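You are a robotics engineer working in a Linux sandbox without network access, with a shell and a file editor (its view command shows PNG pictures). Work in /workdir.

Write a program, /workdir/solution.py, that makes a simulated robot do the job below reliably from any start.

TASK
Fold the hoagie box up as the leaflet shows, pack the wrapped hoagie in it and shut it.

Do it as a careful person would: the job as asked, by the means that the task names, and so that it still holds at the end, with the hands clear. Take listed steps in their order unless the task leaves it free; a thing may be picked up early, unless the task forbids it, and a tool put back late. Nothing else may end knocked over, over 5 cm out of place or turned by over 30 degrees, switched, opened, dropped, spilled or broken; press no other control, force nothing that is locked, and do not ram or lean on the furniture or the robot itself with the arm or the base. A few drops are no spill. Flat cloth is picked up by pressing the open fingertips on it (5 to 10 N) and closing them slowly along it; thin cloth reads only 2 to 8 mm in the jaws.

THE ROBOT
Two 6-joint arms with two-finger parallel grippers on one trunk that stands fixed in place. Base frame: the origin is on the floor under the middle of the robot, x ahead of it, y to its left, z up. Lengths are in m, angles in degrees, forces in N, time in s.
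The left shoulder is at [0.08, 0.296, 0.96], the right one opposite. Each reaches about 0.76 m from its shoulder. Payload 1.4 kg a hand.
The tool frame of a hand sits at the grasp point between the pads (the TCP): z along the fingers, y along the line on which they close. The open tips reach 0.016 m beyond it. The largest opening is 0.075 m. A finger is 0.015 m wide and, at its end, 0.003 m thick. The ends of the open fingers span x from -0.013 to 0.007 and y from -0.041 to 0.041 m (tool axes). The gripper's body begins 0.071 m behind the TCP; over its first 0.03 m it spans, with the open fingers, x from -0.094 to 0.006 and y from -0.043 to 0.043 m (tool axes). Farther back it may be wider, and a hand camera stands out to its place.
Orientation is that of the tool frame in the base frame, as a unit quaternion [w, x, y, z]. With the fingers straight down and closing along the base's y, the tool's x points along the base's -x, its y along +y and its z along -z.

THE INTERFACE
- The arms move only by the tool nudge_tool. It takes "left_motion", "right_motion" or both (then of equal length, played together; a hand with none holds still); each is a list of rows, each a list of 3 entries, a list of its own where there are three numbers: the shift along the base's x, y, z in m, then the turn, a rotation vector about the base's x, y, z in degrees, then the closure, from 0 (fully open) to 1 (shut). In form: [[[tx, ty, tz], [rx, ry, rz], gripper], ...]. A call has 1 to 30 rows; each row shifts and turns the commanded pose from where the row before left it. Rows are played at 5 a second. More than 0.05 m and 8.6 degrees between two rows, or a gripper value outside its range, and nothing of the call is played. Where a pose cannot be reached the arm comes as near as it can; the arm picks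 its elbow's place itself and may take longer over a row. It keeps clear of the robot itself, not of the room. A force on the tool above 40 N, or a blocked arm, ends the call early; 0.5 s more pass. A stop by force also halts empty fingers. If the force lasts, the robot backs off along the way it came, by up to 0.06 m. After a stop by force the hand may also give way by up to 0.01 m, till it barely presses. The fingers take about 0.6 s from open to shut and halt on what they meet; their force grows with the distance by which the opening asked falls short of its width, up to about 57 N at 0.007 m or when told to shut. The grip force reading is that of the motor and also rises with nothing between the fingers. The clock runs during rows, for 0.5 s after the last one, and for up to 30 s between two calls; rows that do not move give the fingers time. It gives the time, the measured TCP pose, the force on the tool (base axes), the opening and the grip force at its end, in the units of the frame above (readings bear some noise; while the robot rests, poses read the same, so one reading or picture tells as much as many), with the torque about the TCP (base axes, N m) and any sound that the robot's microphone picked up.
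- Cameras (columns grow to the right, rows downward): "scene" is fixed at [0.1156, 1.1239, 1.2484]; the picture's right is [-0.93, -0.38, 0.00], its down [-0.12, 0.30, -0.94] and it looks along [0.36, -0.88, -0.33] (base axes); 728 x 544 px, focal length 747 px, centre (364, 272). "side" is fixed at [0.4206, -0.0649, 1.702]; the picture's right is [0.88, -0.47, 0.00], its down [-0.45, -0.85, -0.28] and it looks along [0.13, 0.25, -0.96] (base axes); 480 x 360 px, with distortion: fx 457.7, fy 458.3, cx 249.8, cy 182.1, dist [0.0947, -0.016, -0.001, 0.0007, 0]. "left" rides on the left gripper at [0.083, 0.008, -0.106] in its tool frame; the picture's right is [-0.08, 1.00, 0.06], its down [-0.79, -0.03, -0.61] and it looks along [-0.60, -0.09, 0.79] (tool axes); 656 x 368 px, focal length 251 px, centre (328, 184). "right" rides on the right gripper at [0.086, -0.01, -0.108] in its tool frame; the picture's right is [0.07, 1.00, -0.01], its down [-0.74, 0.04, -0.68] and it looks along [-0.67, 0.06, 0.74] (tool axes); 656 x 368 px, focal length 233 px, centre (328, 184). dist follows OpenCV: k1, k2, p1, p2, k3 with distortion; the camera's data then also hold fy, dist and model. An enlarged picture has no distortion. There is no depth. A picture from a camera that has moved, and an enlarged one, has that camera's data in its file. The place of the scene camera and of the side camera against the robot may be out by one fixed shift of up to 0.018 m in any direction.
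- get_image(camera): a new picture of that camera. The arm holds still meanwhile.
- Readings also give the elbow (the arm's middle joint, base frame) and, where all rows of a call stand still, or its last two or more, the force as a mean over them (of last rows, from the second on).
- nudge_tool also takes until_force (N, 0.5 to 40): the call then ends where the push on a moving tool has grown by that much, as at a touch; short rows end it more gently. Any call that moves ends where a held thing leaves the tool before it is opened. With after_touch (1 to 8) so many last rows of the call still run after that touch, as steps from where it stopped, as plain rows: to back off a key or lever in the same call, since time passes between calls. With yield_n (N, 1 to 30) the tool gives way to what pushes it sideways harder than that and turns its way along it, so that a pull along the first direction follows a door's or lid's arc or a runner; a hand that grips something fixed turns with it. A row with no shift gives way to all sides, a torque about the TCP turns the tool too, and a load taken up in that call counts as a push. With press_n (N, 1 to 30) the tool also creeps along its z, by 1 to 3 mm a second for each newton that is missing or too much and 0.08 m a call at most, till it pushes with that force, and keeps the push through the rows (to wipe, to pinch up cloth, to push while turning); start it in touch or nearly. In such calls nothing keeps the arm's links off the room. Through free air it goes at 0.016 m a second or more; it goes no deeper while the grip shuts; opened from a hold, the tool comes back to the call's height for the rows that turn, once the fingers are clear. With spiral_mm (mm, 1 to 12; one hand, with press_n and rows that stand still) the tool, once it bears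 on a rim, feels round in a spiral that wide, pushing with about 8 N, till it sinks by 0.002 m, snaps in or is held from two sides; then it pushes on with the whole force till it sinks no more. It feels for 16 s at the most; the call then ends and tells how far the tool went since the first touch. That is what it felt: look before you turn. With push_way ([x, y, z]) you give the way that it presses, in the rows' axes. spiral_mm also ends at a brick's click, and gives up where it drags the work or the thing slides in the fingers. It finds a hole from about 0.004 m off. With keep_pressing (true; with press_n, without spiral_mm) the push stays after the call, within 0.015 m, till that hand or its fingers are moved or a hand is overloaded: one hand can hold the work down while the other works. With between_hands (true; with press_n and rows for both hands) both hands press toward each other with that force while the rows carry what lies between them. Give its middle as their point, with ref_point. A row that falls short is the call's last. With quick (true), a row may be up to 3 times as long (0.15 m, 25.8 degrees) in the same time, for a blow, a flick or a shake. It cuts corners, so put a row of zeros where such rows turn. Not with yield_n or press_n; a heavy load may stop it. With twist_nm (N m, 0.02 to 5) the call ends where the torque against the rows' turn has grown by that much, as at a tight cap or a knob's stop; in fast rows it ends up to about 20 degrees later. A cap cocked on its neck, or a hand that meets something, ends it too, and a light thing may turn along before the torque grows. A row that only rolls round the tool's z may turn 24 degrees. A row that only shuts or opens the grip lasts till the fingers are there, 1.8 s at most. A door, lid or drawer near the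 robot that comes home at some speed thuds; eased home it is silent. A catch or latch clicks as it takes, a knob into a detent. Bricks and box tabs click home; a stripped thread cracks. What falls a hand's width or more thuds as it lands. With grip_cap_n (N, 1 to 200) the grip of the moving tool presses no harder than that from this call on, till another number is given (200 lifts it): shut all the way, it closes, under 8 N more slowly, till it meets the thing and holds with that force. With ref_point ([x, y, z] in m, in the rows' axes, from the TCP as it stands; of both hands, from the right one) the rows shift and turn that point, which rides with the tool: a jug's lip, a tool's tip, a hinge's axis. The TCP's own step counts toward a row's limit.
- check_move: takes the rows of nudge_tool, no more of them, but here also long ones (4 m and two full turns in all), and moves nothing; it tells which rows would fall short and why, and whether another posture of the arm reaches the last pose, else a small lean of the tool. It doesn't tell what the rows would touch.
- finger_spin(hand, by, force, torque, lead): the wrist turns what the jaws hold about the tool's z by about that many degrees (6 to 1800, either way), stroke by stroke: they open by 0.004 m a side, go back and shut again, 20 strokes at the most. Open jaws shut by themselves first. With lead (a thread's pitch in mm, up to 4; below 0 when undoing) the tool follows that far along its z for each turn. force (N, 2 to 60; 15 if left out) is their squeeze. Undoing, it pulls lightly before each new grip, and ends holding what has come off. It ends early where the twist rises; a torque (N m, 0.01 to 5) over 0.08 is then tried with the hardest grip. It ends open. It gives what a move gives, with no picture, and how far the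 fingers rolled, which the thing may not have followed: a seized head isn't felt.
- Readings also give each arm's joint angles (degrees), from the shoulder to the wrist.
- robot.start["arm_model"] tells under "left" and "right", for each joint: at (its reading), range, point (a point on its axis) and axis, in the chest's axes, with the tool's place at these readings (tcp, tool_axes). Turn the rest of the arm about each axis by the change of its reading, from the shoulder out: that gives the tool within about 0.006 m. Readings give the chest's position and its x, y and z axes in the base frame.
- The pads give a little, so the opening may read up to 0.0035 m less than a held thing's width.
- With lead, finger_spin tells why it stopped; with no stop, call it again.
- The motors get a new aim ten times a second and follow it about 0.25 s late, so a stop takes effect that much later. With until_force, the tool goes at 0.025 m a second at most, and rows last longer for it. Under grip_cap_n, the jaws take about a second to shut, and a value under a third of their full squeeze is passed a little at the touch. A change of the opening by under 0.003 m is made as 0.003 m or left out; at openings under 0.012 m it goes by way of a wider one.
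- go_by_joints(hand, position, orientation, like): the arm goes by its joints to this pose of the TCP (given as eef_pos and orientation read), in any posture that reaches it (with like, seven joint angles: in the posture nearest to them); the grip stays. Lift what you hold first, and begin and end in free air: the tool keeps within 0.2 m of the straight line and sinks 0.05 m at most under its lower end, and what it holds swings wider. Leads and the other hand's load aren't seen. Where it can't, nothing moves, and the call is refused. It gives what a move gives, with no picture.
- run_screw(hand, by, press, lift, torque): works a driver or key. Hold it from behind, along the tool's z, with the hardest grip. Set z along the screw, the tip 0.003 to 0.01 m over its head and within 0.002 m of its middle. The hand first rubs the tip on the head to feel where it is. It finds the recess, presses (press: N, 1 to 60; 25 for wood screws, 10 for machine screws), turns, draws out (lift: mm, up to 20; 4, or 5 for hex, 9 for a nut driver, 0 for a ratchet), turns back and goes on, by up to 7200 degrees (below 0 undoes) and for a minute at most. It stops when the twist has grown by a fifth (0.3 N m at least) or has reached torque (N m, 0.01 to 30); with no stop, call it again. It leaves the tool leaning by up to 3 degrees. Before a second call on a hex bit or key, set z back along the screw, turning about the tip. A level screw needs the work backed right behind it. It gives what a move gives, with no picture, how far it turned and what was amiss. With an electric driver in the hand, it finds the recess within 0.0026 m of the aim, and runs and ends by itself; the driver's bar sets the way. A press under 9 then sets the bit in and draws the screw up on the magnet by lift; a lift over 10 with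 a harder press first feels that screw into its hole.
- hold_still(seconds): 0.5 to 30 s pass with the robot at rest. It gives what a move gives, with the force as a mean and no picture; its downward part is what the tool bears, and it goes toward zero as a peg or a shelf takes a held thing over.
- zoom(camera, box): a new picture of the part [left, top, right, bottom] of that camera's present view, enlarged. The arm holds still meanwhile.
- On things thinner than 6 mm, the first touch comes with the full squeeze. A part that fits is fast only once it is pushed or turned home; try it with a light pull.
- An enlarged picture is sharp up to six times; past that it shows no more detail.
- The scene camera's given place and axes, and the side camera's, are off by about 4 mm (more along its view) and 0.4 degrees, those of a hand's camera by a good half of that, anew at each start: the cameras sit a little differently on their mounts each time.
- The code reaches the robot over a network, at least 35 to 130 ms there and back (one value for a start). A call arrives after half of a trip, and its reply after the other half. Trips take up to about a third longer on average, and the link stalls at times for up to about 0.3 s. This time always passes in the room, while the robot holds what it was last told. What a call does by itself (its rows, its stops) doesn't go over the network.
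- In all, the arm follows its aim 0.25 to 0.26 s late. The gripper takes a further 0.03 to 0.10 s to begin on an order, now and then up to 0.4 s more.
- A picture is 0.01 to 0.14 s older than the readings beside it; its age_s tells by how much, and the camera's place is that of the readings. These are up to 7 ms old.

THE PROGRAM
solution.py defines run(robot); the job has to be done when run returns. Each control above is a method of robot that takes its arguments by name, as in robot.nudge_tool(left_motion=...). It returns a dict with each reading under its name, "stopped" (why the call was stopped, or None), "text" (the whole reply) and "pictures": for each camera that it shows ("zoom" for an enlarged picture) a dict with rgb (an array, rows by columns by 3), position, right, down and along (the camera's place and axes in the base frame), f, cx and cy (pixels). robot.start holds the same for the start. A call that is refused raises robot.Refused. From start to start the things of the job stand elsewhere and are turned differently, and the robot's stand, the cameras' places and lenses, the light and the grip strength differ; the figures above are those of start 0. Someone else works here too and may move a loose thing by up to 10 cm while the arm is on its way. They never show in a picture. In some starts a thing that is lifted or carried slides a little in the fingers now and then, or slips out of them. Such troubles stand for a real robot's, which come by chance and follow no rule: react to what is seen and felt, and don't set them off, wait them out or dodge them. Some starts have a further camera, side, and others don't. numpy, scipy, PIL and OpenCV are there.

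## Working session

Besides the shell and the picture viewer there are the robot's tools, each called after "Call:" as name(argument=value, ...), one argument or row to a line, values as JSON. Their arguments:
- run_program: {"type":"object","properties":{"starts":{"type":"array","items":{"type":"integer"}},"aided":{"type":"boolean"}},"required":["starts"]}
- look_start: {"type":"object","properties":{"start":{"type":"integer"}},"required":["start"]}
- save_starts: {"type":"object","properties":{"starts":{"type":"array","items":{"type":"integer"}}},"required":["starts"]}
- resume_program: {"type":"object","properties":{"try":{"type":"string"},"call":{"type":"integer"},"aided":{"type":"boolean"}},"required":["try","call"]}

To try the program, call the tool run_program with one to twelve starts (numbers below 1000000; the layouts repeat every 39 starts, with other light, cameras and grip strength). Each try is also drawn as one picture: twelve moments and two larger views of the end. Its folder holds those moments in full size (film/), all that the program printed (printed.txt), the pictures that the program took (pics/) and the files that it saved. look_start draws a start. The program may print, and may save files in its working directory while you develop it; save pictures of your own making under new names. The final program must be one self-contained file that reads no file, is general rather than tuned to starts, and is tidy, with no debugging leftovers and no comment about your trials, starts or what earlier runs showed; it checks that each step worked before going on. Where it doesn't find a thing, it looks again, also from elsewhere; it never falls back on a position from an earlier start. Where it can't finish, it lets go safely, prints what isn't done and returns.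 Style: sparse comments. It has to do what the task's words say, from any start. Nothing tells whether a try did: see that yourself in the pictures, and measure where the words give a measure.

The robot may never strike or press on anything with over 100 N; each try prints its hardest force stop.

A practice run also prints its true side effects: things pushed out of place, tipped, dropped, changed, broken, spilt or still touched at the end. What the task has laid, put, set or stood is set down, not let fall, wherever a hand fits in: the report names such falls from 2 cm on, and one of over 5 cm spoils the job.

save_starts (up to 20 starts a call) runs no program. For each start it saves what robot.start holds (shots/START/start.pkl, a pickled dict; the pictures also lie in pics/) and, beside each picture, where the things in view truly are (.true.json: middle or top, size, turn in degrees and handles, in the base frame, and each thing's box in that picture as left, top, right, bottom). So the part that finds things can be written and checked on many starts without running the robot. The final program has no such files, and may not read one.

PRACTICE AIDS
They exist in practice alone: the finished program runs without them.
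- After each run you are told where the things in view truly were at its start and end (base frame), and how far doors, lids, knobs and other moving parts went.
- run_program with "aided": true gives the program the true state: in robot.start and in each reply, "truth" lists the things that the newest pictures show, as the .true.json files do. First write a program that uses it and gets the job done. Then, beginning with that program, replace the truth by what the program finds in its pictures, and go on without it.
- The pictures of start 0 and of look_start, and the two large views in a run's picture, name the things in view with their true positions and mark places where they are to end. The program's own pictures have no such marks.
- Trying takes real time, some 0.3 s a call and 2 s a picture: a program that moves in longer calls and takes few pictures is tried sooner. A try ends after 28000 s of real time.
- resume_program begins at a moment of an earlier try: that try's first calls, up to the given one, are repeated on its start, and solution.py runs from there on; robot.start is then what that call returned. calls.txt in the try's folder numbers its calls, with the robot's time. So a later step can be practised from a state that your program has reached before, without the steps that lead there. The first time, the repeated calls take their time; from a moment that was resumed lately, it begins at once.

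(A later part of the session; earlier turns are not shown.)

```bash
cd /workdir && ls && ls dev && wc src/*.py && cat src/e_job.py
```

```text
__pycache__
dev
pics
runs
shots
solution.py
src
start0
view
build.py
cal1.py
cal2.py
dry.py
dry2.py
e1.py
e10.py
e11.py
e12.py
e13.py
e14.py
e15.py
e16.py
e17.py
e18.py
e19.py
e2.py
e20.py
e21.py
e22.py
e23.py
e24.py
e25.py
e26.py
e27.py
e28.py
e29.py
e3.py
e30.py
e31.py
e32.py
e33.py
e34.py
e4.py
e5.py
e6.py
e7.py
e8.py
e9.py
e_job_079.py
ed.py
geo.py
h.py
harness.py
ht.py
hv.py
kin.py
last.sh
lay2.py
layout.py
layouts.pkl
lib0.py
lid.py
lk.py
mk.sh
model.py
mont.py
orient.py
pv.sh
rect.py
res.py
shut_ok.py
side.py
stats.py
steps.py
sum.py
tp.py
tr.py
vt.py
walls.py
wing.py
  134   659  4743 src/a_geo.py
   70   472  2926 src/b_arm.py
  232  1706 13105 src/c_vis.py
  258  1406 11622 src/d_rig.py
  781  4672 34972 src/e_job.py
 1475  8915 67368 total


# ---------------------------------------------------------------- finding the things

SURVEY = [Pose(p, hand(*lean)) for p, lean in (
    ((-50, 115, 110), (-20, -20, 0)), ((-40, 130, 80), (-40, -20, -90)), ((40, 150, 110), (0, -50, -90)),
    ((0, 160, 95), (-10, -58, 0)), ((0, 150, 110), (-30, -45, 60)), ((-30, 230, 90), (8, -20, 85)),
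    ((-20, 130, 85), (-30, 0, 0)), ((-50, 120, 90), (0, -20, -90)), ((-65, 165, 140), (0, -12, -50)))]


def find_blank(rig):
    for attempt in range(4):
        found = [(view, *sweep(view, rig.mean[:N_BOX], 210, 54)) for view in map(rig.view, ('left', 'scene'))]
        start = np.r_[max(found, key=lambda f: f[2])[1], rig.mean[N_BOX:]]
        for view, state, _ in found:
            start[ERRORS[view.name]][6:9] = start[:3] - state[:3]
        if np.linalg.norm(found[0][1] - found[1][1]) < 80:
            mean, cov, agreement = fit([f[0] for f in found], rig.mean, rig.cov, start)
            if (agreement[:, 0] > .45 * agreement[:, 1] + 2).all():
                rig.mean, rig.cov, rig.table = mean, cov, mean[2]
                return
        spot = 400, np.clip(start[1], 0, 150) - 20 * attempt, 0
        rig.move({s: [rig.over(s, spot, shifted(WATCH, (0, 0, 20 * attempt + 30)))] for s in HAND})
    raise Failed('the flat box was not found')


def find_edge(rig):
    edge = table_edge(rig.views, rig.mean[:N_BOX])
    if edge and (not rig.edge or abs(edge[0] - rig.edge[0]) < 8 and abs(edge[1] - rig.edge[1]) < 2):
        rig.edge = edge


def survey(rig):
    """Find the blank and the table's edge, and learn the arms' errors by viewing the blank in many postures."""
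    find_blank(rig)
    spot = np.clip(rig['x'], 390, 430), np.clip(rig['y'], 0, 130), 0
    for pose in SURVEY:
        rig.move({s: [rig.over(s, spot, pose)] for s in HAND})
        rig.look({'x': (None, .3), 'y': (None, .3), 'yaw': (None, .1)})
    for nearer in (30, 60, 90):
        find_edge(rig)
        if rig.edge:
            return
        rig.move({s: [rig.over(s, spot, shifted(WATCH, (-nearer, 0, 40)))] for s in HAND})
        rig.look()
    raise Failed('the edge of the table was not found')


def edge_x(rig, y):
    return rig.edge[0] - y * np.tan(np.radians(rig.edge[1]))


def bending_spot(rig):
    return max(420, edge_x(rig, 60) + 70), 60, 0


def work_spot(rig):
    return max(400, edge_x(rig, 10) + 70), 10, 0


# ---------------------------------------------------------------- the hoagie

def see_hoagie(rig, about, height=None):
    """The hoagie's x, y, yaw and height over the table. It lies on the table unless a rough height is given."""
    views = [rig.view(name, vec(*about[:2], rig.table + 30), 250) for name in CAMERAS[height is None:]]
    found = find_hoagie(views, rig.mean[:N_BOX], rig.table + 22.5 + (height or 0), height is not None)
    if found:
        (x, y, z), yaw = found
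        radial = np.degrees(np.arctan2(y + 300, x - 60))
        return vec(x, y, radial + (yaw - radial + 90) % 180 - 90, z - rig.table - 22.5)


def seek_hoagie(rig, about=None):
    spot = None if about is None else see_hoagie(rig, about)
    for x, y in ((480, -190), (430, -300), (480, -100), (330, -250)):
        if spot is None:
            rig.go(-1, rig.over(-1, (x, y, 10), Pose((0, 0, 170), hand(-20, 0, 0), 75)))
            spot = see_hoagie(rig, (x + 120, y + 60))
    if spot is None:
        raise Failed('the hoagie was not found')
    return spot


def hoagie_grasp(rig, spot):
    """The reachable grasp nearest to the middle of the hoagie, in the hoagie's axes."""
    ways = product((0, 20, 40, 55, 70), (22, 28, 35, 40), (0, 6, -6, 12, -12, 17, -17), (0, 10, -10))
    for along, lean, roll, spin in sorted(ways, key=lambda w: np.abs(w) @ (1, 1, 5, 4)):
        pose = Pose(vec(-along, 0, max(9, 3 + .65 * abs(roll), spot[3])), Rz(spin) @ Rx(roll) @ hand(-lean, 0, 0), 75)
        origin, axes, mirror = rig.frame(-1, spot)
        R = axes @ pose.R @ mirror
        if np.allclose(reachable(-1, origin + axes @ pose.p, R), R):
            return pose
    raise Failed('the hoagie is out of reach')


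def hover(rig, spot, gap=75):
    rig.go(-1, rig.over(-1, spot, gaping(shifted(hoagie_grasp(rig, spot), (-18, 0, 85)), gap)), grip_cap_n=200)


def grasp_hoagie(rig, spot, gap=75):
    grasp = gaping(hoagie_grasp(rig, spot), gap)
    rig.reach(-1, rig.over(-1, spot, shifted(grasp, (0, 0, 58))), step=20)
    rig.reach(-1, rig.over(-1, spot, grasp), rounds=2, limit=10)
    rig.grip(-1, 0, grip_cap_n=6)
    rig.wait(1)
    rig.carrying = 35 < rig.opening(-1) < 64
    return gaping(shifted(grasp, (0, 0, -max(spot[3] - 9, 0))), 0)


def take_hoagie(rig, spot):
    for _ in range(6):
        hover(rig, spot)
        spot, before = seek_hoagie(rig, spot), spot
        if np.linalg.norm(spot - before) < 15:
            grasp = grasp_hoagie(rig, spot)
            if rig.carrying:
                return grasp
            leave_hoagie(rig)
    raise Failed('the hoagie could not be grasped')


def leave_hoagie(rig, gap=72):
    here, rig.carrying = gaping(rig.at(-1), gap), False
    rig.go(-1, here, grip_cap_n=200)
    rig.go(-1, shifted(here, (0, 0, 55)), backed(shifted(here, (0, 0, 55)), 40))


def park_hoagie(rig, spot):
    """Slide the hoagie over the table to where it is out of the way and easy to reach."""
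    grasp = take_hoagie(rig, spot)
    goal = vec(work_spot(rig)[0] + 220, np.clip(spot[1], -230, -190), 10)
    with suppress(Slipped):
        rig.reach(-1, rig.over(-1, goal, shifted(grasp, (0, 0, 3))), step=15, rounds=2)
    leave_hoagie(rig)
    return seek_hoagie(rig, goal)


def clear_the_way(rig):
    spot = seek_hoagie(rig)
    for _ in range(4):
        corners = np.array(list(product((-88, 88), (-25, 25), (0,)))) @ Rz(spot[2]).T + spot[:3]
        if corners[:, 0].min() > work_spot(rig)[0] + 112 and corners[:, 1].max() < -115:
            rig.go(-1, rig.over(-1, (430, -170, 0), Pose((0, 0, 140), hand(-10, 0, -30))))
            return
        spot = park_hoagie(rig, spot)
    raise Failed('the hoagie could not be moved out of the way')


# ---------------------------------------------------------------- getting hold of the flat blank

def drag(rig, goal):
    """Slide the blank with one fingertip of each hand."""
    tips = {}
    for s in HAND:
        origin, axes, _ = rig.frame(s)
        for p in (vec(0, 140, 3), vec(83, 135, 3), vec(170, 130, 3)):
            x, y, _ = origin + axes @ p
            tips[s] = Pose(p, Rz(-s * rig['yaw']) @ hand(0, -8, -70))
            if x > edge_x(rig, y) + 25:
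                break
    start = rig.mean[[0, 1, 5]]
    rig.move({s: [shifted(tip, (0, 0, 60))] for s, tip in tips.items()})
    rig.look()
    if np.linalg.norm(rig.mean[[0, 1, 5]] - start) > 15:
        return
    rig.steer({s: [shifted(tip, (0, 0, 9))] for s, tip in tips.items()}, 20, 2)
    rig.steer({s: [pushing(tip, 0, 0, -4)] for s, tip in tips.items()}, 6, 1)
    ways = {}
    for s, tip in tips.items():
        here = rig.at(s)
        path = [rig.over(s, spot, here).p for spot in np.linspace(rig.mean[[0, 1, 5]], goal, 4)]
        ways[s] = [Pose(b, tip.R, 0, 2 * unit(b - a) - 4 * UP) for a, b in zip(path, path[1:])]
    rig.steer(ways)
    rig.move({s: [shifted(rig.at(s), (0, 0, up)) for up in (5, 60)] for s in HAND})
    rig.look(moved_to(goal))


def moved_to(spot, spread=10):
    return {'x': (spot[0], spread), 'y': (spot[1], spread), 'yaw': (spot[2], spread / 2.5)}


def slide_to_edge(rig):
    for attempt in range(7):
        goal = vec(edge_x(rig, 60) + 61, 60, rig.edge[1])
        if (abs(rig.mean[[0, 1, 5]] - goal) < vec(4, 25, 2.5) * (1 + attempt / 8)).all():
            return
        drag(rig, goal)
        find_edge(rig)
    raise Failed('the blank could not be slid to the edge of the table')


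def wing_grip(spin, bend):
    c, s = cs(bend)
    return Pose(vec(176, 104.8 + 26 * c, 1.5 + 26 * s), Rx(bend) @ Rz(spin) @ hand(0, -90, 0))


def back_turned(pose, angle):
    return turned(pose, (52.5, 0, 1.5), Ry(-angle))


def take_blank(rig):
    """Press the overhanging front wall down, so that the lid rises, and pinch the lid's left wing."""
    rig.look()
    for _ in range(3):
        slide_to_edge(rig)
        spin = np.interp(rig['x'], (250, 450), (6, 24))
        lever = np.interp(rig['x'], (225, 275), (22, 38))
        press = Pose(vec(edge_x(rig, rig['y']) - rig['x'] - lever, 30, 3), hand(np.interp(rig['x'], (225, 340), (47, 10)), 0, -90))
        jaws = [Pose(vec(176, 130, z) + k * Rz(spin)[:, 1], wing_grip(spin, 32).R, 52) for k, z in ((80, 40), (60, 8), (0, -3))]
        rig.move({1: [turned(pose, (-61, 0, 0), Ry(-14)) for pose in jaws[:2]], -1: [shifted(press, (100, 0, 70)), shifted(press, (25, 0, 18))]})
        rig.reach(-1, shifted(press, (10, 0, 6)), rounds=2)
        rig.flat = False
        for slope in (.22, .32, .42):
            rig.reach(-1, pushing(shifted(press, (0, 0, -slope * lever)), 0, 0, -60 / lever), step=5)
            rig.look({'pitch': (-13, 6), 'roll': (0, 1)}, resting=press.p[0] + lever)
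            if rig['pitch'] < -10:
                break
        if rig['pitch'] < -9:
            rig.reach(1, *(rig.on(1, 'lid', pose) for pose in jaws[1:]), step=15, rounds=2)
            if not rig.pinch(1):
                rig.go(1, *(rig.on(1, 'lid', pose) for pose in jaws[::-1]))
        rig.go(-1, shifted(press, (20, 0, 15)), shifted(press, (100, 0, 70)))
        if rig.opening(1) < 5:
            return
        rig.look()
    raise Failed('the blank could not be picked up')


# ---------------------------------------------------------------- the back and front walls

BASE_HOLD = Pose(vec(-36, 15, 4), hand(-46, -20, -95))


def lid_push(angle, moment=0, r=92, v=98, spin=22, gap=None):
    """A fingertip behind the lid, while lid and back wall are in line at this angle."""
    c, s = cs(angle)
    gap = np.interp(angle, (130, 178), (6, 1)) if gap is None else gap
    R = Rz(spin * np.interp(angle, (20, 90, 120), (1, .2, 0))) @ hand(0, -np.interp(angle, (45, 90, 150), (60, 55, 48)), 0)
    return Pose(vec(52.5 + r * c + gap * s, v, 1.5 + r * s - gap * c), R, 0, vec(-s, 0, c) * moment / r)


def hard_push(angle, moment=0):
    c, s = cs(angle)
    gap = np.interp(angle, (110, 170), (7, 2))
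    R = Rz(np.interp(angle, (70, 110), (-10, 5))) @ hand(0, -np.interp(angle, (90, 150), (55, 35)), 0)
    return Pose(vec(52.5 + 68 * c + gap * s, 75, 1.5 + 68 * s - gap * c), R, 0, vec(-s, 0, c) * moment / 68)


def start_back_wall(rig):
    """Carry the blank onto the table by its wing, hold the base down and bend the back crease a first time."""
    grip = wing_grip(np.interp(rig['x'], (250, 450), (6, 24)), 50)
    spot = bending_spot(rig)
    rig.go(1, back_turned(grip, 22))
    rig.reach(1, rig.over(1, spot, back_turned(grip, 22)), rig.over(1, spot, back_turned(grip, 14)), step=20)
    rig.go(-1, rig.over(-1, spot, shifted(BASE_HOLD, (0, 0, 70))))
    rig.look({**moved_to(spot), 'pitch': (-2, 3), 'roll': (1, 2), ('wing', 1): (50, 6)}, resting=-113)
    rig.reach(-1, shifted(BASE_HOLD, (0, 0, 16)), step=20)
    rig.reach(-1, BASE_HOLD, pushing(BASE_HOLD, 0, 0, -16), step=8, rounds=1)
    here = rig.at(1)
    rig.go(1, *(pushing(back_turned(here, a), *Ry(-14 - a) @ (0, 0, 2.4)) for a in (10, 22, 34, 45)), step=15)
    rig.wait(2)
    rig.go(1, back_turned(here, 25), back_turned(here, 6), step=15)
    rig.grip(1, 38)
    rig.go(1, backed(rig.at(1), 55))
    rig.look({'back': (21, 6), ('wing', 1): (30, 8)})


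def fold_back_wall(rig):
    """Card springs back by almost half, so the wall is folded nearly flat to make it stay upright."""
    for _ in range(5):
        now = rig['back']
        if now > 88:
            break
        if now < 55:
            rig.go(1, lid_push(now + 20, v=200), lid_push(max(now - 10, 9), r=80, v=180))
            rig.reach(1, lid_push(max(now - 10, 8)), rounds=2, step=20)
            rig.go(1, *(lid_push(a, 300) for a in np.linspace(now, 133, 9)), step=20)
            rig.go(1, *(lid_push(a, 4.7 * max(a - 72, 0)) for a in np.linspace(120, 60, 5)), hard_push(55), step=20)
            rig.look({'back': (71, 10), ('wing', 1): (None, 8)})
            continue
        rig.go(1, hard_push(now - 14))
        rig.go(1, *(hard_push(a, 300 * (a - now) / (137 - now)) for a in np.linspace(now + 3, 135, 5)), step=12)
        for angle, moment in ((142, 600), (148, 900), (152, 1200), (154, 1500), (156, 1800), (158, 2100)):
            rig.go(1, hard_push(angle, moment), step=8)
            if rig.at(1).p[2] < 30:
                break
        rig.wait(8)
        rig.go(1, hard_push(145, 400), *(hard_push(a, 5 * max(a - 92, 0)) for a in (130, 110, 90, 68)), step=10)
        rig.look({'back': (94, 8), 'lid': (-13, 8), ('back ear', 1): (-38, 15), ('back ear', -1): (-38, 15)})
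    else:
        raise Failed('the back wall does not stay up')
    rig.go(1, Pose((90, 185, 75), hand(-8, -55, 0)), Pose((0, 230, 130), hand(-8, -40, 0)))
    here = rig.at(-1)
    rig.go(-1, shifted(here, (0, 0, 2)), shifted(here, (0, 0, 60)))


def front_grip(rig, s, pitch, changes=()):
    pose = rig.on(s, 'front', Pose(vec(-88.5, 45, 1.5), DOWN), changes)
    return pose._replace(R=hand(pitch - 90, -20, -90))


def holding(rig, s, push=22, front=88, roll=0, pitch=0):
    """The hand that pinches the front wall, with the wall at this angle and the other end of the box raised."""
    pose = rig.on(s, 'front', rig.hold, {**LEVEL, 'front': front})
    pose = turned(turned(pose, (52.5, 0, 0), Ry(pitch)), (0, 180, 0), Rx(-roll))
    return pushing(pose, 0, 0, -push)


def rock_back(rig):
    """Tip the box back by its lid with the left hand, so that the flat front wall comes off the table."""
    def finger(angle, r, v=0):
        c, s = cs(angle)
        return Pose(vec(52.5 + r * c - 5 * s, v, r * s + 5 * c), hand(-25, -30, -90))

    if (abs(rig.mean[[0, 1, 5]] - bending_spot(rig)) > (25, 50, 12)).any():
        drag(rig, bending_spot(rig))
    tip = rig.on(1, 'tuck', Pose(vec(250, 0, 1.5), DOWN)).p
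    slope = np.degrees(np.arctan2(tip[2], tip[0] - 52.5))
    rig.move({1: [finger(slope + 25, 220, 170), finger(slope + 12, 200)],
              -1: [gaping(backed(front_grip(rig, -1, 50, {'pitch': 18, 'z': 16}), 85), 66)]})
< truncated lines 409-550 >
...       rig.move({s: [Pose((-20, 250, 100), R, 52)] * (roll == 7) + [Pose((-30, 285, 45), R, 52)], -s: [holding(rig, -s, -1, 88, roll, 4)]})
        rig.look({'roll': (s * (roll - 2), 3), 'pitch': (3, 3), 'z': (2.5 * roll, 8)})
        tip = rig.on(s, ('inner', s), end).p
        if tip[2] > 28:
            break
    rig.reach(s, Pose(vec(tip[0], tip[1] + 8, max(tip[2] - 4, 28)), R, 52), Pose(tip + (0, 0, 3), R, 52), step=15, rounds=2)
    if rig.pinch(s):
        rig.move({s: [side_grip(30, 0, 150)], -s: [holding(rig, -s, 3)]}, step=8)
        rig.go(-s, holding(rig, -s), step=10)
        rig.go(s, side_grip(50, 0, 150), side_grip(75, 0, 150), step=15)
        rig.wait(2)
        rig.go(s, side_grip(45))
        rig.grip(s, 45)
        rig.go(s, backed(side_grip(45, 45), 45))
        rig.look({('outer', s): (33, 10), ('top', s): (3, 6), ('inner', s): (3, 6)})
    else:
        rig.move({s: [Pose((-30, 285, 55), R, 52)], -s: [holding(rig, -s, 0, 88, roll), holding(rig, -s)]}, step=12)
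        rig.look()


def right_back_wall(rig, s):
    """Where the back wall leans out, its ear stands too high for the side wall to roll over."""
    behind = rig['back'] + .6 * rig['lid'] - 12
    way = [lid_push(95, 0, 140, 200), lid_push(behind, 0, 140, 195), lid_push(behind, 0, 140, 98)]
    rig.go(s, *way)
    rig.reach(s, lid_push(90, 150, 140), rounds=2)
    rig.go(s, lid_push(70, 0, 140), lid_push(70, 0, 140, 195), way[0], WATCH)
    rig.look({'back': (87, 5), 'lid': (None, 5)})


def side_cradle(outer, lean):
    """Open jaws around a side wall that is already curled, the lower one behind the outer wall."""
    R = hand(np.interp(outer, (20, 60), (0, -32)), -lean, 0)
    return Pose(vec(-15, 115.7, 1.5) + 50 * spoke(outer) - 5 * spoke(outer + 90) - 37 * R[:, 1], R, 74, 2.5 * spoke(outer + 90))


def roll_side_wall(rig, s):
    """Sweep the outer wall up and roll the inner wall over the ears."""
    start = max(rig['outer', s] - 16, 10)
    if rig['top', s] + rig['inner', s] < 50:
        under = side_push(min(start, 30), 0, 0)
        rig.go(s, shifted(under, (0, 45, 90)), shifted(under, (0, 45, 10)), under)
        rig.go(s, *(side_push(a) for a in (35, 50, 65, 80, 90)), step=15)
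        rig.go(s, *(side_push(90, a) for a in (20, 45, 70, 90, 110, 130, 155)), step=12)
    else:
        under = gaping(side_cradle(start + 6, 64), 74)
        rig.go(s, shifted(under, (0, 50, 60)), shifted(under, (0, 40, 10)), under)
        rig.go(s, side_cradle(start / 2 + 50, 64), side_cradle(92, 58), side_cradle(92, 35), *(side_push(90, a) for a in (110, 130, 155)), step=12)


def side_shape(s, *angles):
    return {(name, s): (a, 3) for name, a in zip(('outer', 'top', 'inner', 'front ear', 'back ear'), angles)}


def lock_side_wall(rig, s):
    """Squeeze and stroke the rolled wall until its tabs catch in their slots, then press them home from above."""
    rig.heard = ''
    jaws = Pose(vec(-12, 112, 28), hand(-27, 0, 0), 10)
    low = shifted(jaws, (0, 0, -14))
    for _ in range(4):
        rig.go(s, jaws)
        rig.reach(s, pushing(low, 0, 0, -6), step=5, rounds=2)
        rig.go(s, gaping(low, 6.5))
        rig.go(s, low, jaws, step=5)
        rig.reach(s, pushing(low, 0, 0, -6), step=5, rounds=2)
        top = Pose(vec(-15, rig.at(s).p[1] - 2, 65), jaws.R, 3.5)
        rig.go(s, gaping(low, 14), gaping(shifted(jaws, (0, 8, -6)), 40), step=5)
        rig.look(side_shape(s, 90, 76, 104, 90, 90), side_shape(s, 68, 65, 100, 85, 85))
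        if 'click' in rig.heard or rig['outer', s] > 84:
            break
    rig.go(s, gaping(shifted(top, (0, 8, 18)), 40))
    for across, push in ((0, 12), (-3, 16), (3, 20)):
        if 'click' not in rig.heard and rig['outer', s] > 84:
            rig.reach(s, shifted(top, (0, across, 9)))
            rig.reach(s, shifted(top, (0, across, 0)), pushing(shifted(top, (0, across, 0)), 0, 0, -push), step=6, rounds=1)
            rig.go(s, shifted(top, (0, across, 20)))
    rig.watch(s)
    rig.look(side_shape(s, 90, 80, 100, 90, 90), side_shape(s, 48, 46, 61, 84, 84))
    return 'click' in rig.heard and rig['outer', s] > 80


def fold_side_wall(rig, s):
    for _ in range(6):
        if rig['outer', s] < 18:
            start_side_wall(rig, s)
            continue
        if rig['back'] < 87:
            right_back_wall(rig, s)
        roll_side_wall(rig, s)
        if lock_side_wall(rig, s):
            return
    raise Failed(f'the {HAND[s]} side wall did not click home')


def fold_back_ear(rig, s):
    """The holding hand leans over to the lid meanwhile: if the back wall tipped forward, the ear would jam."""
    flatten_wing(rig, s)
    front = 106
    for _ in range(4):
        rig.go(-s, holding(rig, -s, front=front), step=10)
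        rig.look({'front': (front + 2, 4), 'back': (None, 5)})
        if rig['back'] < 89:
            break
        front += np.clip((rig['back'] - 86) / 2, 2, 5)
    fold_ear(rig, s, 'back ear')
    rig.go(-s, holding(rig, -s), step=10)
    rig.look({'front': (88, 4), 'back': (90, 4)})


# ---------------------------------------------------------------- packing

def off_middle(rig, spot):
    return rig.over(-1, spot, Pose(vec(0, 0, spot[3]), DOWN)).p


def carry_in(rig, grasp, from_table):
    def carried(u, v, z, yaw=90):
        return shifted(turned(grasp, (0, 0, 0), Rz(-yaw)), (u, v, z))

    rig.reach(-1, shifted(rig.at(-1), (0, 0, 14)), step=8)
    if from_table:
        rig.reach(-1, carried(110, 250, 14, 45), carried(-3, 235, 14), step=20, rounds=2)
        rig.look()
        rig.reach(-1, carried(-3, 225, 76), step=20, rounds=2)
    height = 76 if from_table else rig.at(-1).p[2] - grasp.p[2]
    rig.reach(-1, carried(-3, 0, height), step=20)
    seen = see_hoagie(rig, rig.mean, height)
    slid = 0 if seen is None else np.clip(off_middle(rig, seen)[1], -25, 25)
    rig.reach(-1, carried(-3, -slid, height), carried(0, -slid, min(height, 40)))
    rig.reach(-1, carried(2, -slid, 3), rounds=2)


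def pack(rig):
    spot = seek_hoagie(rig)
    for attempt in range(8):
        off = abs(off_middle(rig, spot))
        if (off < (28, 7 + attempt, 13)).all():
            rig.watch(-1)
            rig.look()
            return
        outside = off[0] > 60 or off[1] > 115
        if outside and hoagie_grasp(rig, spot).p[0] < -21:
            spot = park_hoagie(rig, spot)
            continue
        grasp = take_hoagie(rig, spot) if outside else grasp_hoagie(rig, spot, 68)
        with suppress(Slipped):
            if rig.carrying:
                carry_in(rig, grasp, outside)
        leave_hoagie(rig, 66)
        spot = see_hoagie(rig, rig.mean, 3)
        if spot is None or np.linalg.norm(off_middle(rig, spot)) > 140:
            spot = seek_hoagie(rig)
    raise Failed('the hoagie could not be put in the box')


# ---------------------------------------------------------------- the lid

BACKSTOP = Pose(vec(60, 55, 24), Rz(-8) @ hand(0, -56, 0))


def lid_turned(pose, angle):
    return turned(pose, (52.5, 0, 62.6), Ry(-angle))


def wing_pinch(bend, gap=0):
    pose = Pose(vec(52.5, 130.8, 118.6), hand(0, -52, -90), gap)
    return lid_turned(turned(pose, (52.5, 104.8, 0), Rz(bend)), -5)


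def wing_jaws(v, before, gap, push=(0, 0)):
    """Jaws from the side around lid and wing, the front one so far before the lid."""
    return Pose(vec(57.5 - before + gap / 2, v, 112), hand(3, -55, -90), gap, (-push[0], -push[1], 0))


def fold_wing(rig, s, other):
    """Bend the wing, then squeeze it flat on the lid, while the other hand holds the lid at this pose."""
    rig.go(s, *(pushing(wing_pinch(a), 0, 0, -2) for a in (30, 60, 90, 110, 125)), step=12)
    rig.wait(3)
    rig.go(s, wing_pinch(100), wing_pinch(75))
    rig.grip(s, 30)
    rig.go(s, backed(wing_pinch(75, 30), 45), Pose((10, 165, 135), wing_pinch(45).R, 30), wing_jaws(160, 32, 60))
    rig.look({('wing', s): (70, 10), 'lid': (-5, 4), 'z': (0, 2), 'pitch': (0, 2)})
    rig.go(s, wing_jaws(128, 32, 60))
    rig.move({s: [wing_jaws(108, 32, 60, (.5, 4)), wing_jaws(86, 28, 60, (-1, 3))], -s: [pushing(other, 0, -2.5, -1)]}, 10)
    rig.move({s: [wing_jaws(82, 20, 36, (0, 2))], -s: [pushing(other, 0, -1.5, -1)]}, 5)
    rig.move({s: [wing_jaws(82, 8, 10)], -s: [other]}, 5)


def fold_wings(rig):
    rig.move({s: [Pose((20, 230, 150), hand(-10, -40, -70), 60), backed(wing_pinch(0, 60), 50)] for s in HAND})
    rig.steer({s: [wing_pinch(0, 60)] for s in HAND}, 20, 2)
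    if not all([rig.pinch(s) for s in HAND]):
        raise Failed('the wings could not be pinched')
    fold_wing(rig, 1, wing_pinch(0))
    rig.mean[IX['wing', 1]] = 167
    fold_wing(rig, -1, wing_jaws(82, 8, 10))
    rig.wait(4)
    rig.move({s: [wing_jaws(82, 28, 50)] for s in HAND})
    rig.move({s: [wing_jaws(125, 28, 50), wing_jaws(170, 28, 50)] for s in HAND}, 15)
    rig.watch(1, -1)
    rig.look({('wing', 1): (97, 10), ('wing', -1): (97, 10), 'lid': (-10, 5)})


def tuck_pinch(lid, tuck, gap=0, along=32, v=5):
    pose = Pose(vec(52.5, v, 164.1 + along), hand(0, -55, -90), gap)
    return lid_turned(turned(pose, (52.5, 0, 164.1), Ry(-tuck)), lid)


def fold_tuck(rig):
    """A left fingertip behind the box keeps it from sliding, from here on until the lid is shut."""
    rig.go(1, shifted(BACKSTOP, (22, 140, 70)), shifted(BACKSTOP, (22, 0, 0)))
    for attempt in range(3):
        grip = tuck_pinch(rig['lid'] + 1.45 * (rig['back'] - 90), rig['tuck'], 52, 35)
        rig.go(-1, Pose((40, 190, 230), hand(0, -55, -90), 52), backed(grip, 70))
        rig.steer({1: [shifted(BACKSTOP, (2, 0, 0))], -1: [grip]}, 20)
        if rig.pinch(-1):
            rig.move({1: [pushing(BACKSTOP, -1.5, 0, 0)],
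                      -1: [pushing(tuck_pinch(-5, a), 1, 0, -6) for a in (35, 60, 84 + 6 * attempt)]}, 12)
            rig.wait(3)
            rig.move({1: [shifted(BACKSTOP, (3, 0, 0))], -1: [tuck_pinch(-5, 45)]})
        rig.grip(-1, 30)
        rig.go(-1, backed(rig.at(-1), 60))
        rig.look({'tuck': (44, 12), 'lid': (None, 7)}, {})
        if rig['tuck'] > 36 - 3 * attempt:
            return
    raise Failed('the tuck flap does not stay folded')


def lid_press(angle, moment=0, r=68, gap=70):
    """The rear jaw on the lid."""
    c, s = cs(angle)
    tilt = Ry(np.interp(angle, (66, 85), (-25, 0)))
    tip = vec(52.5 - r * s + 4 * c, -BACKSTOP.p[1], 62.6 + r * c + 4 * s)
    return Pose(tip - tilt[:, 0] * gap / 2, tilt @ hand(0, -24, -90), gap, vec(-c, 0, -s) * moment / r)


def corner_jaws(lid, tuck, gap, push=(0, 0), clear=4.5, along=38):
    """Jaws astride the tuck flap's crease, the front one on the flap."""
    c, s = cs(lid + tuck)
    tilt = Ry(min(88 - lid - tuck / 2, .21 * (lid + tuck) - 28))
    tip = tuck_pinch(lid, tuck, 0, along, -BACKSTOP.p[1]).p + clear * vec(c, 0, s)
    return Pose(tip + tilt[:, 0] * gap / 2, tilt @ hand(0, -24, -90), gap, (push[0], 0, -push[1]))


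def draw_lid(rig, along, over):
    """Draw the lid over with the front jaw on the flap, then bend the flap in against a finger behind the box."""
    lid, tuck = rig['lid'] + 1.4 * (rig['back'] - 90), rig['tuck']
    near = corner_jaws(lid, tuck, 74, (0, 0), 15, along)
    rig.move({1: [shifted(BACKSTOP, (22, 140, 70)), shifted(BACKSTOP, (22, 0, 0))], -1: [shifted(near, (0, 30, 50)), shifted(near, (12, 0, 0))]})
    rig.steer({1: [shifted(BACKSTOP, (2, 0, 0))], -1: [corner_jaws(lid + 3, tuck, 74, (-.5, 0), along=along)]})
    rig.reach(-1, *(corner_jaws(a, tuck + 4 * n, 74, (-1.5, n), along=along) for a, n in ((lid / 2 + over / 2, 1), (over - 2, 2))), rounds=2)
    for tuck, push in ((72, (1, 5)), (90, (2.5, 6.5))):
        rig.steer({1: [pushing(BACKSTOP, -.7 * push[0], 0, 0)], -1: [corner_jaws(over, tuck, 74, push)]}, rounds=2)
    rig.look({'lid': (over + 2, 6), 'tuck': (90, 10)}, {'lid': (over + 15, 6), 'tuck': (62, 10)}, {'lid': (5, 10), 'tuck': (45, 10)})


def let_go_of_lid(rig):
    rig.grip(-1, 74, grip_cap_n=200)
    rig.move({1: [shifted(BACKSTOP, (20, 0, 0)), shifted(BACKSTOP, (20, 140, 70)), WATCH], -1: [backed(rig.at(-1), 40), backed(rig.at(-1), 130), WATCH]})


def tuck_in(rig):
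    """Close the jaws on lid and flap, so that the flap clears the front wall, and lower it behind that."""
    along = 42
    for _ in range(4):
        over = np.clip(2 * rig['lid'], 26, 40)
        draw_lid(rig, along, over)
        along += np.clip(.6 * (rig['lid'] - over), -5, 5)
        if rig['tuck'] > 72:
            rig.reach(-1, *(corner_jaws(over + 2, a, gap, (2.5, 6.5), along=35) for a, gap in np.linspace((94, 68), (118, 37), 7)), rounds=1, step=3, grip_cap_n=14)
            rig.look({'lid': (over + 5, 6), 'tuck': (118, 8)}, {'lid': (over + 20, 10), 'tuck': (70, 15)})
        if rig['tuck'] > 103:
            held = rig.at(-1)
            rig.go(-1, *(pushing(lid_turned(held, a), 3, 0, -6) for a in np.linspace(8, 68 - rig['lid'], 4)), step=7)
            rig.look({'lid': (68, 7), 'tuck': (112, 7)}, {'lid': (78, 7), 'tuck': (62, 15)})
            if rig['lid'] > 56 and rig['lid'] + rig['tuck'] > 162:
                return
        rest = {key: (rig[key] / 2 + by, 10) for key, by in (('lid', -3), ('tuck', 5))}
        let_go_of_lid(rig)
        rig.look(rest)
    raise Failed('the tuck flap did not go in behind the front wall')


def press_lid(rig):
    lid = rig['lid']
    rig.move({1: [BACKSTOP], -1: [lid_press(lid + 2, 400, 66, 40), lid_press(lid + 5, 400, 66, 52)]}, 3, grip_cap_n=200)
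    for moment in (800, 1200, 1500):
        rig.go(-1, lid_press(82, 500), lid_press(90, moment), step=5)
        rig.wait(12)
        let_go_of_lid(rig)
        rig.look({'lid': (90, 4), 'tuck': (89, 2)}, {'lid': (70, 8), 'tuck': (108, 8)}, {'lid': (54, 10), 'tuck': (50, 12)})
        if rig['lid'] > 83:
            return
        if rig['tuck'] < 80:
            break
        rig.go(-1, backed(lid_press(rig['lid']), 110), lid_press(rig['lid']))
    raise Failed('the lid does not stay shut')


STEPS = [('finding the box', survey),
         ('moving the hoagie aside', clear_the_way),
         ('picking up the blank', take_blank),
         ('bending the back wall', start_back_wall),
         ('folding the back wall', fold_back_wall),
         ('folding the front wall', take_front, -1),
         ('folding the left back ear', fold_back_ear, 1),
         ('changing hands', change_hands, 1, 68),
         ('folding the right back ear', fold_back_ear, -1),
         ('folding the right front ear', fold_ear, -1, 'front ear'),
         ('changing hands', change_hands, -1, 68),
         ('folding the left front ear', fold_ear, 1, 'front ear'),
         ('folding the left side wall', fold_side_wall, 1),
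         ('changing hands', change_hands, 1, 88),
         ('folding the right side wall', fold_side_wall, -1),
         ('letting go of the box', leave_front, 1, 88),
         ('packing the hoagie', pack),
         ('folding the wings', fold_wings),
         ('folding the tuck flap', fold_tuck),
         ('tucking the flap in', tuck_in),
         ('pressing the lid shut', press_lid)]
```

```bash
cd /workdir && sed -n 300,470p src/e_job.py
```

```text
def holding(rig, s, push=22, front=88, roll=0, pitch=0):
    """The hand that pinches the front wall, with the wall at this angle and the other end of the box raised."""
    pose = rig.on(s, 'front', rig.hold, {**LEVEL, 'front': front})
    pose = turned(turned(pose, (52.5, 0, 0), Ry(pitch)), (0, 180, 0), Rx(-roll))
    return pushing(pose, 0, 0, -push)


def rock_back(rig):
    """Tip the box back by its lid with the left hand, so that the flat front wall comes off the table."""
    def finger(angle, r, v=0):
        c, s = cs(angle)
        return Pose(vec(52.5 + r * c - 5 * s, v, r * s + 5 * c), hand(-25, -30, -90))

    if (abs(rig.mean[[0, 1, 5]] - bending_spot(rig)) > (25, 50, 12)).any():
        drag(rig, bending_spot(rig))
    tip = rig.on(1, 'tuck', Pose(vec(250, 0, 1.5), DOWN)).p
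    slope = np.degrees(np.arctan2(tip[2], tip[0] - 52.5))
    rig.move({1: [finger(slope + 25, 220, 170), finger(slope + 12, 200)],
              -1: [gaping(backed(front_grip(rig, -1, 50, {'pitch': 18, 'z': 16}), 85), 66)]})
    for by in (0, 17, 33), (39,), (45,):
        rig.go(1, *(finger(slope - a, 200 - a / 3) for a in by), step=12)
        spot = rig.mean[[0, 1, 5]]
        rig.look({**moved_to(spot + (4, 0, 0)), 'pitch': (1.5 * by[-1] - 33, 7), 'back': (82, 6)},
                 {**moved_to(spot + (20 * len(by), 0, 0), 25), 'back': (84, 6)}, resting=54)
        if rig['pitch'] > 11 or rig['x'] > spot[0] + 45:
            break
    return rig['pitch'] > 9


def stop_rocking(rig):
    here = rig.at(1)
    rig.go(1, shifted(here, (-50, 0, 75)), here._replace(p=(20, 170, 230)), WATCH)


def take_front(rig, s):
    for _ in range(4):
        tipped = rig['front'] + rig['pitch'] < 14
        if tipped and not rock_back(rig):
            stop_rocking(rig)
            rig.look()
            continue
        slope = rig['front'] + rig['pitch']
        grip = gaping(front_grip(rig, s, max(slope, 50)), 66 if slope < 35 else 36)
        rig.go(s, backed(grip, 60))
        rig.reach(s, grip, step=15, rounds=2)
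        held = rig.pinch(s)
        if tipped:
            stop_rocking(rig)
        if held:
            break
        rig.go(s, grip, backed(grip, 70))
        rig.watch(s)
        rig.look({'front': (None, 10)})
    else:
        raise Failed('the front wall could not be pinched')
    if slope < 80:
        stages = ((12, 60, 3), (4, 72, 3)) * int(slope < 35) + ((0, 85, 5), (0, 92, 10))
        rig.go(s, *(pushing(front_grip(rig, s, a, {'roll': 0, 'pitch': p, 'z': .9 * p, 'front': a - p}), 0, 0, -n)
                    for p, a, n in stages), step=12)
    rig.look({'front': (87, 5), 'back': (None, 6)})
    (R, t), here = rig.panel(s, 'front'), rig.at(s)
    rig.hold = Pose((here.p - t) @ R, R.T @ here.R)
    spot = work_spot(rig)
    if (abs(rig.mean[[0, 1, 5]] - spot) > (15, 20, 5)).any():
        lifted = shifted(holding(rig, s, 0), (0, 0, 3))
        rig.go(s, lifted)
        rig.reach(s, rig.over(s, spot, lifted), step=15)
        rig.go(s, rig.over(s, spot, holding(rig, s)), step=10)
        rig.look({**moved_to(spot), 'front': (88, 4)})
    else:
        rig.go(s, holding(rig, s), step=10)
        rig.look({'front': (88, 4)})


def leave_front(rig, s, rest):
    rig.go(s, *(holding(rig, s, n, a) for n, a in ((3, 88), (2, 44 + rest / 2), (0, rest))), step=15)
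    rig.grip(s, 34)
    rig.go(s, backed(rig.at(s), 60))
    rig.watch(s)
    rig.look({'front': (rest, 6)})


def change_hands(rig, s, rest):
    leave_front(rig, -s, rest)
    take_front(rig, s)


# ---------------------------------------------------------------- the ears and the side walls

def fold_ear(rig, s, name):
    w = 1 if name == 'back ear' else -1
    first, then = (hand(-25, -45, 60), hand(-42, -45, 60)) if w > 0 else [hand(8, -20, 90)] * 2

    def at(inward, out, R, push=(0, 0), z=32):
        return Pose(vec(w * (52.5 + 30 * cs(rig[name[:-4]])[0] - inward), 112.4 + out, z), R, 0, (-w * push[0], push[1], 0))

    for attempt in range(4):
        if rig[name, s] > 70:
            return
        if w > 0:
            rig.go(s, Pose((-20, 210, 110), hand(-10, -40, 50)), at(30, 95, first, z=70), at(-42, 85, first), at(-48, 32, first))
        else:
            rig.go(s, at(-22, 60, first, z=90), at(-22, 34, first))
        rig.reach(s, at(0, 28, first, (1.8, 0)), at(19, 20, then, (1.3, -1.2)))
        rig.trim[s] /= 2
        rig.reach(s, at(24, 0, then, (0, -3)))
        rig.reach(s, at(22, -21 - 3 * attempt, then, (-1, -2.5), z=23 - 8 * w))
        rig.wait(3)
        rig.go(s, at(28, 0, then, (0, -1)), at(28, 22, then), backed(at(28, 25, then), 70), step=15)
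        rig.watch(s)
        rig.look({(name, s): (80, 12)})
    if rig[name, s] < 62:
        raise Failed(f'the {HAND[s]} {name} does not stay in')


def flatten_wing(rig, s):
    """The wing by which the blank was carried would stand in the way of the side wall."""
    def grip(bend, gap=0):
        pose = turned(Pose(vec(172.5, 132.8, 1.5), Ry(90) @ hand(0, -45, 90), gap), (0, 104.8, 1.5), Rx(bend))
        return rig.on(s, 'lid', pose)

    for attempt in range(3):
        bend = rig['wing', s]
        if bend < 8:
            return
        rig.go(s, Pose((-10, 185, 135), hand(-15, -35, 90)), backed(grip(bend, 52), 50))
        rig.reach(s, grip(bend, 52), step=20, rounds=2)
        if rig.pinch(s):
            rig.go(s, grip(5), grip(-14 - 6 * attempt))
            rig.wait(2)
            rig.go(s, grip(-4))
        rig.grip(s, 52)
        rig.go(s, backed(rig.at(s), 50), Pose((-20, 195, 140), hand(-10, -30, 60)))
        rig.watch(s)
        rig.look({('wing', s): (0, 12), 'lid': (None, 5)})


def spoke(angle):
    return vec(0, *cs(angle))


def side_grip(angle, gap=0, moment=0):
    R = Rx(angle - 90) @ hand(np.interp(angle, (20, 70), (0, -30)), 0, 0)
    return Pose(vec(-20, 115.7, 1.5) + 106 * spoke(angle), R, gap, spoke(angle + 90) * moment / 106)


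def side_push(outer, inner=0, moment=150):
    """One jaw behind the inner wall. As that rolls over, the jaws open so that the other stays behind the outer wall."""
    tip = (vec(-15, 115.7, 1.5) + 61.1 * spoke(outer) + 6.7 * spoke(outer + min(inner, 90))
           + 40 * spoke(outer + inner) - 4 * spoke(outer + inner + 90))
    R = hand(np.interp(outer, (20, 60), (0, -32)), -np.interp(outer + inner, (30, 90, 180, 270), (58, 42, 18, 0)), 0)
    gap = np.clip((np.interp(inner, (110, 150), (128, 120)) - tip[1]) / R[1, 1], 0, 75) if inner else 0
    return Pose(tip + R[:, 1] * gap / 2, R, gap, spoke(outer + inner + 90) * moment / (40 if inner else 108))


def start_side_wall(rig, s):
    """Raise this end of the box, pinch the side wall's end and bend it, so that it stays off the table."""
    R = Rz(12) @ Rx(36 - 90) @ DOWN
    end = Pose(vec(-20, 220, 1.5), DOWN)
    for roll in (7, 10, 13):
        rig.move({s: [Pose((-20, 250, 100), R, 52)] * (roll == 7) + [Pose((-30, 285, 45), R, 52)], -s: [holding(rig, -s, -1, 88, roll, 4)]})
        rig.look({'roll': (s * (roll - 2), 3), 'pitch': (3, 3), 'z': (2.5 * roll, 8)})
        tip = rig.on(s, ('inner', s), end).p
        if tip[2] > 28:
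            break
    rig.reach(s, Pose(vec(tip[0], tip[1] + 8, max(tip[2] - 4, 28)), R, 52), Pose(tip + (0, 0, 3), R, 52), step=15, rounds=2)
    if rig.pinch(s):
        rig.move({s: [side_grip(30, 0, 150)], -s: [holding(rig, -s, 3)]}, step=8)
        rig.go(-s, holding(rig, -s), step=10)
```

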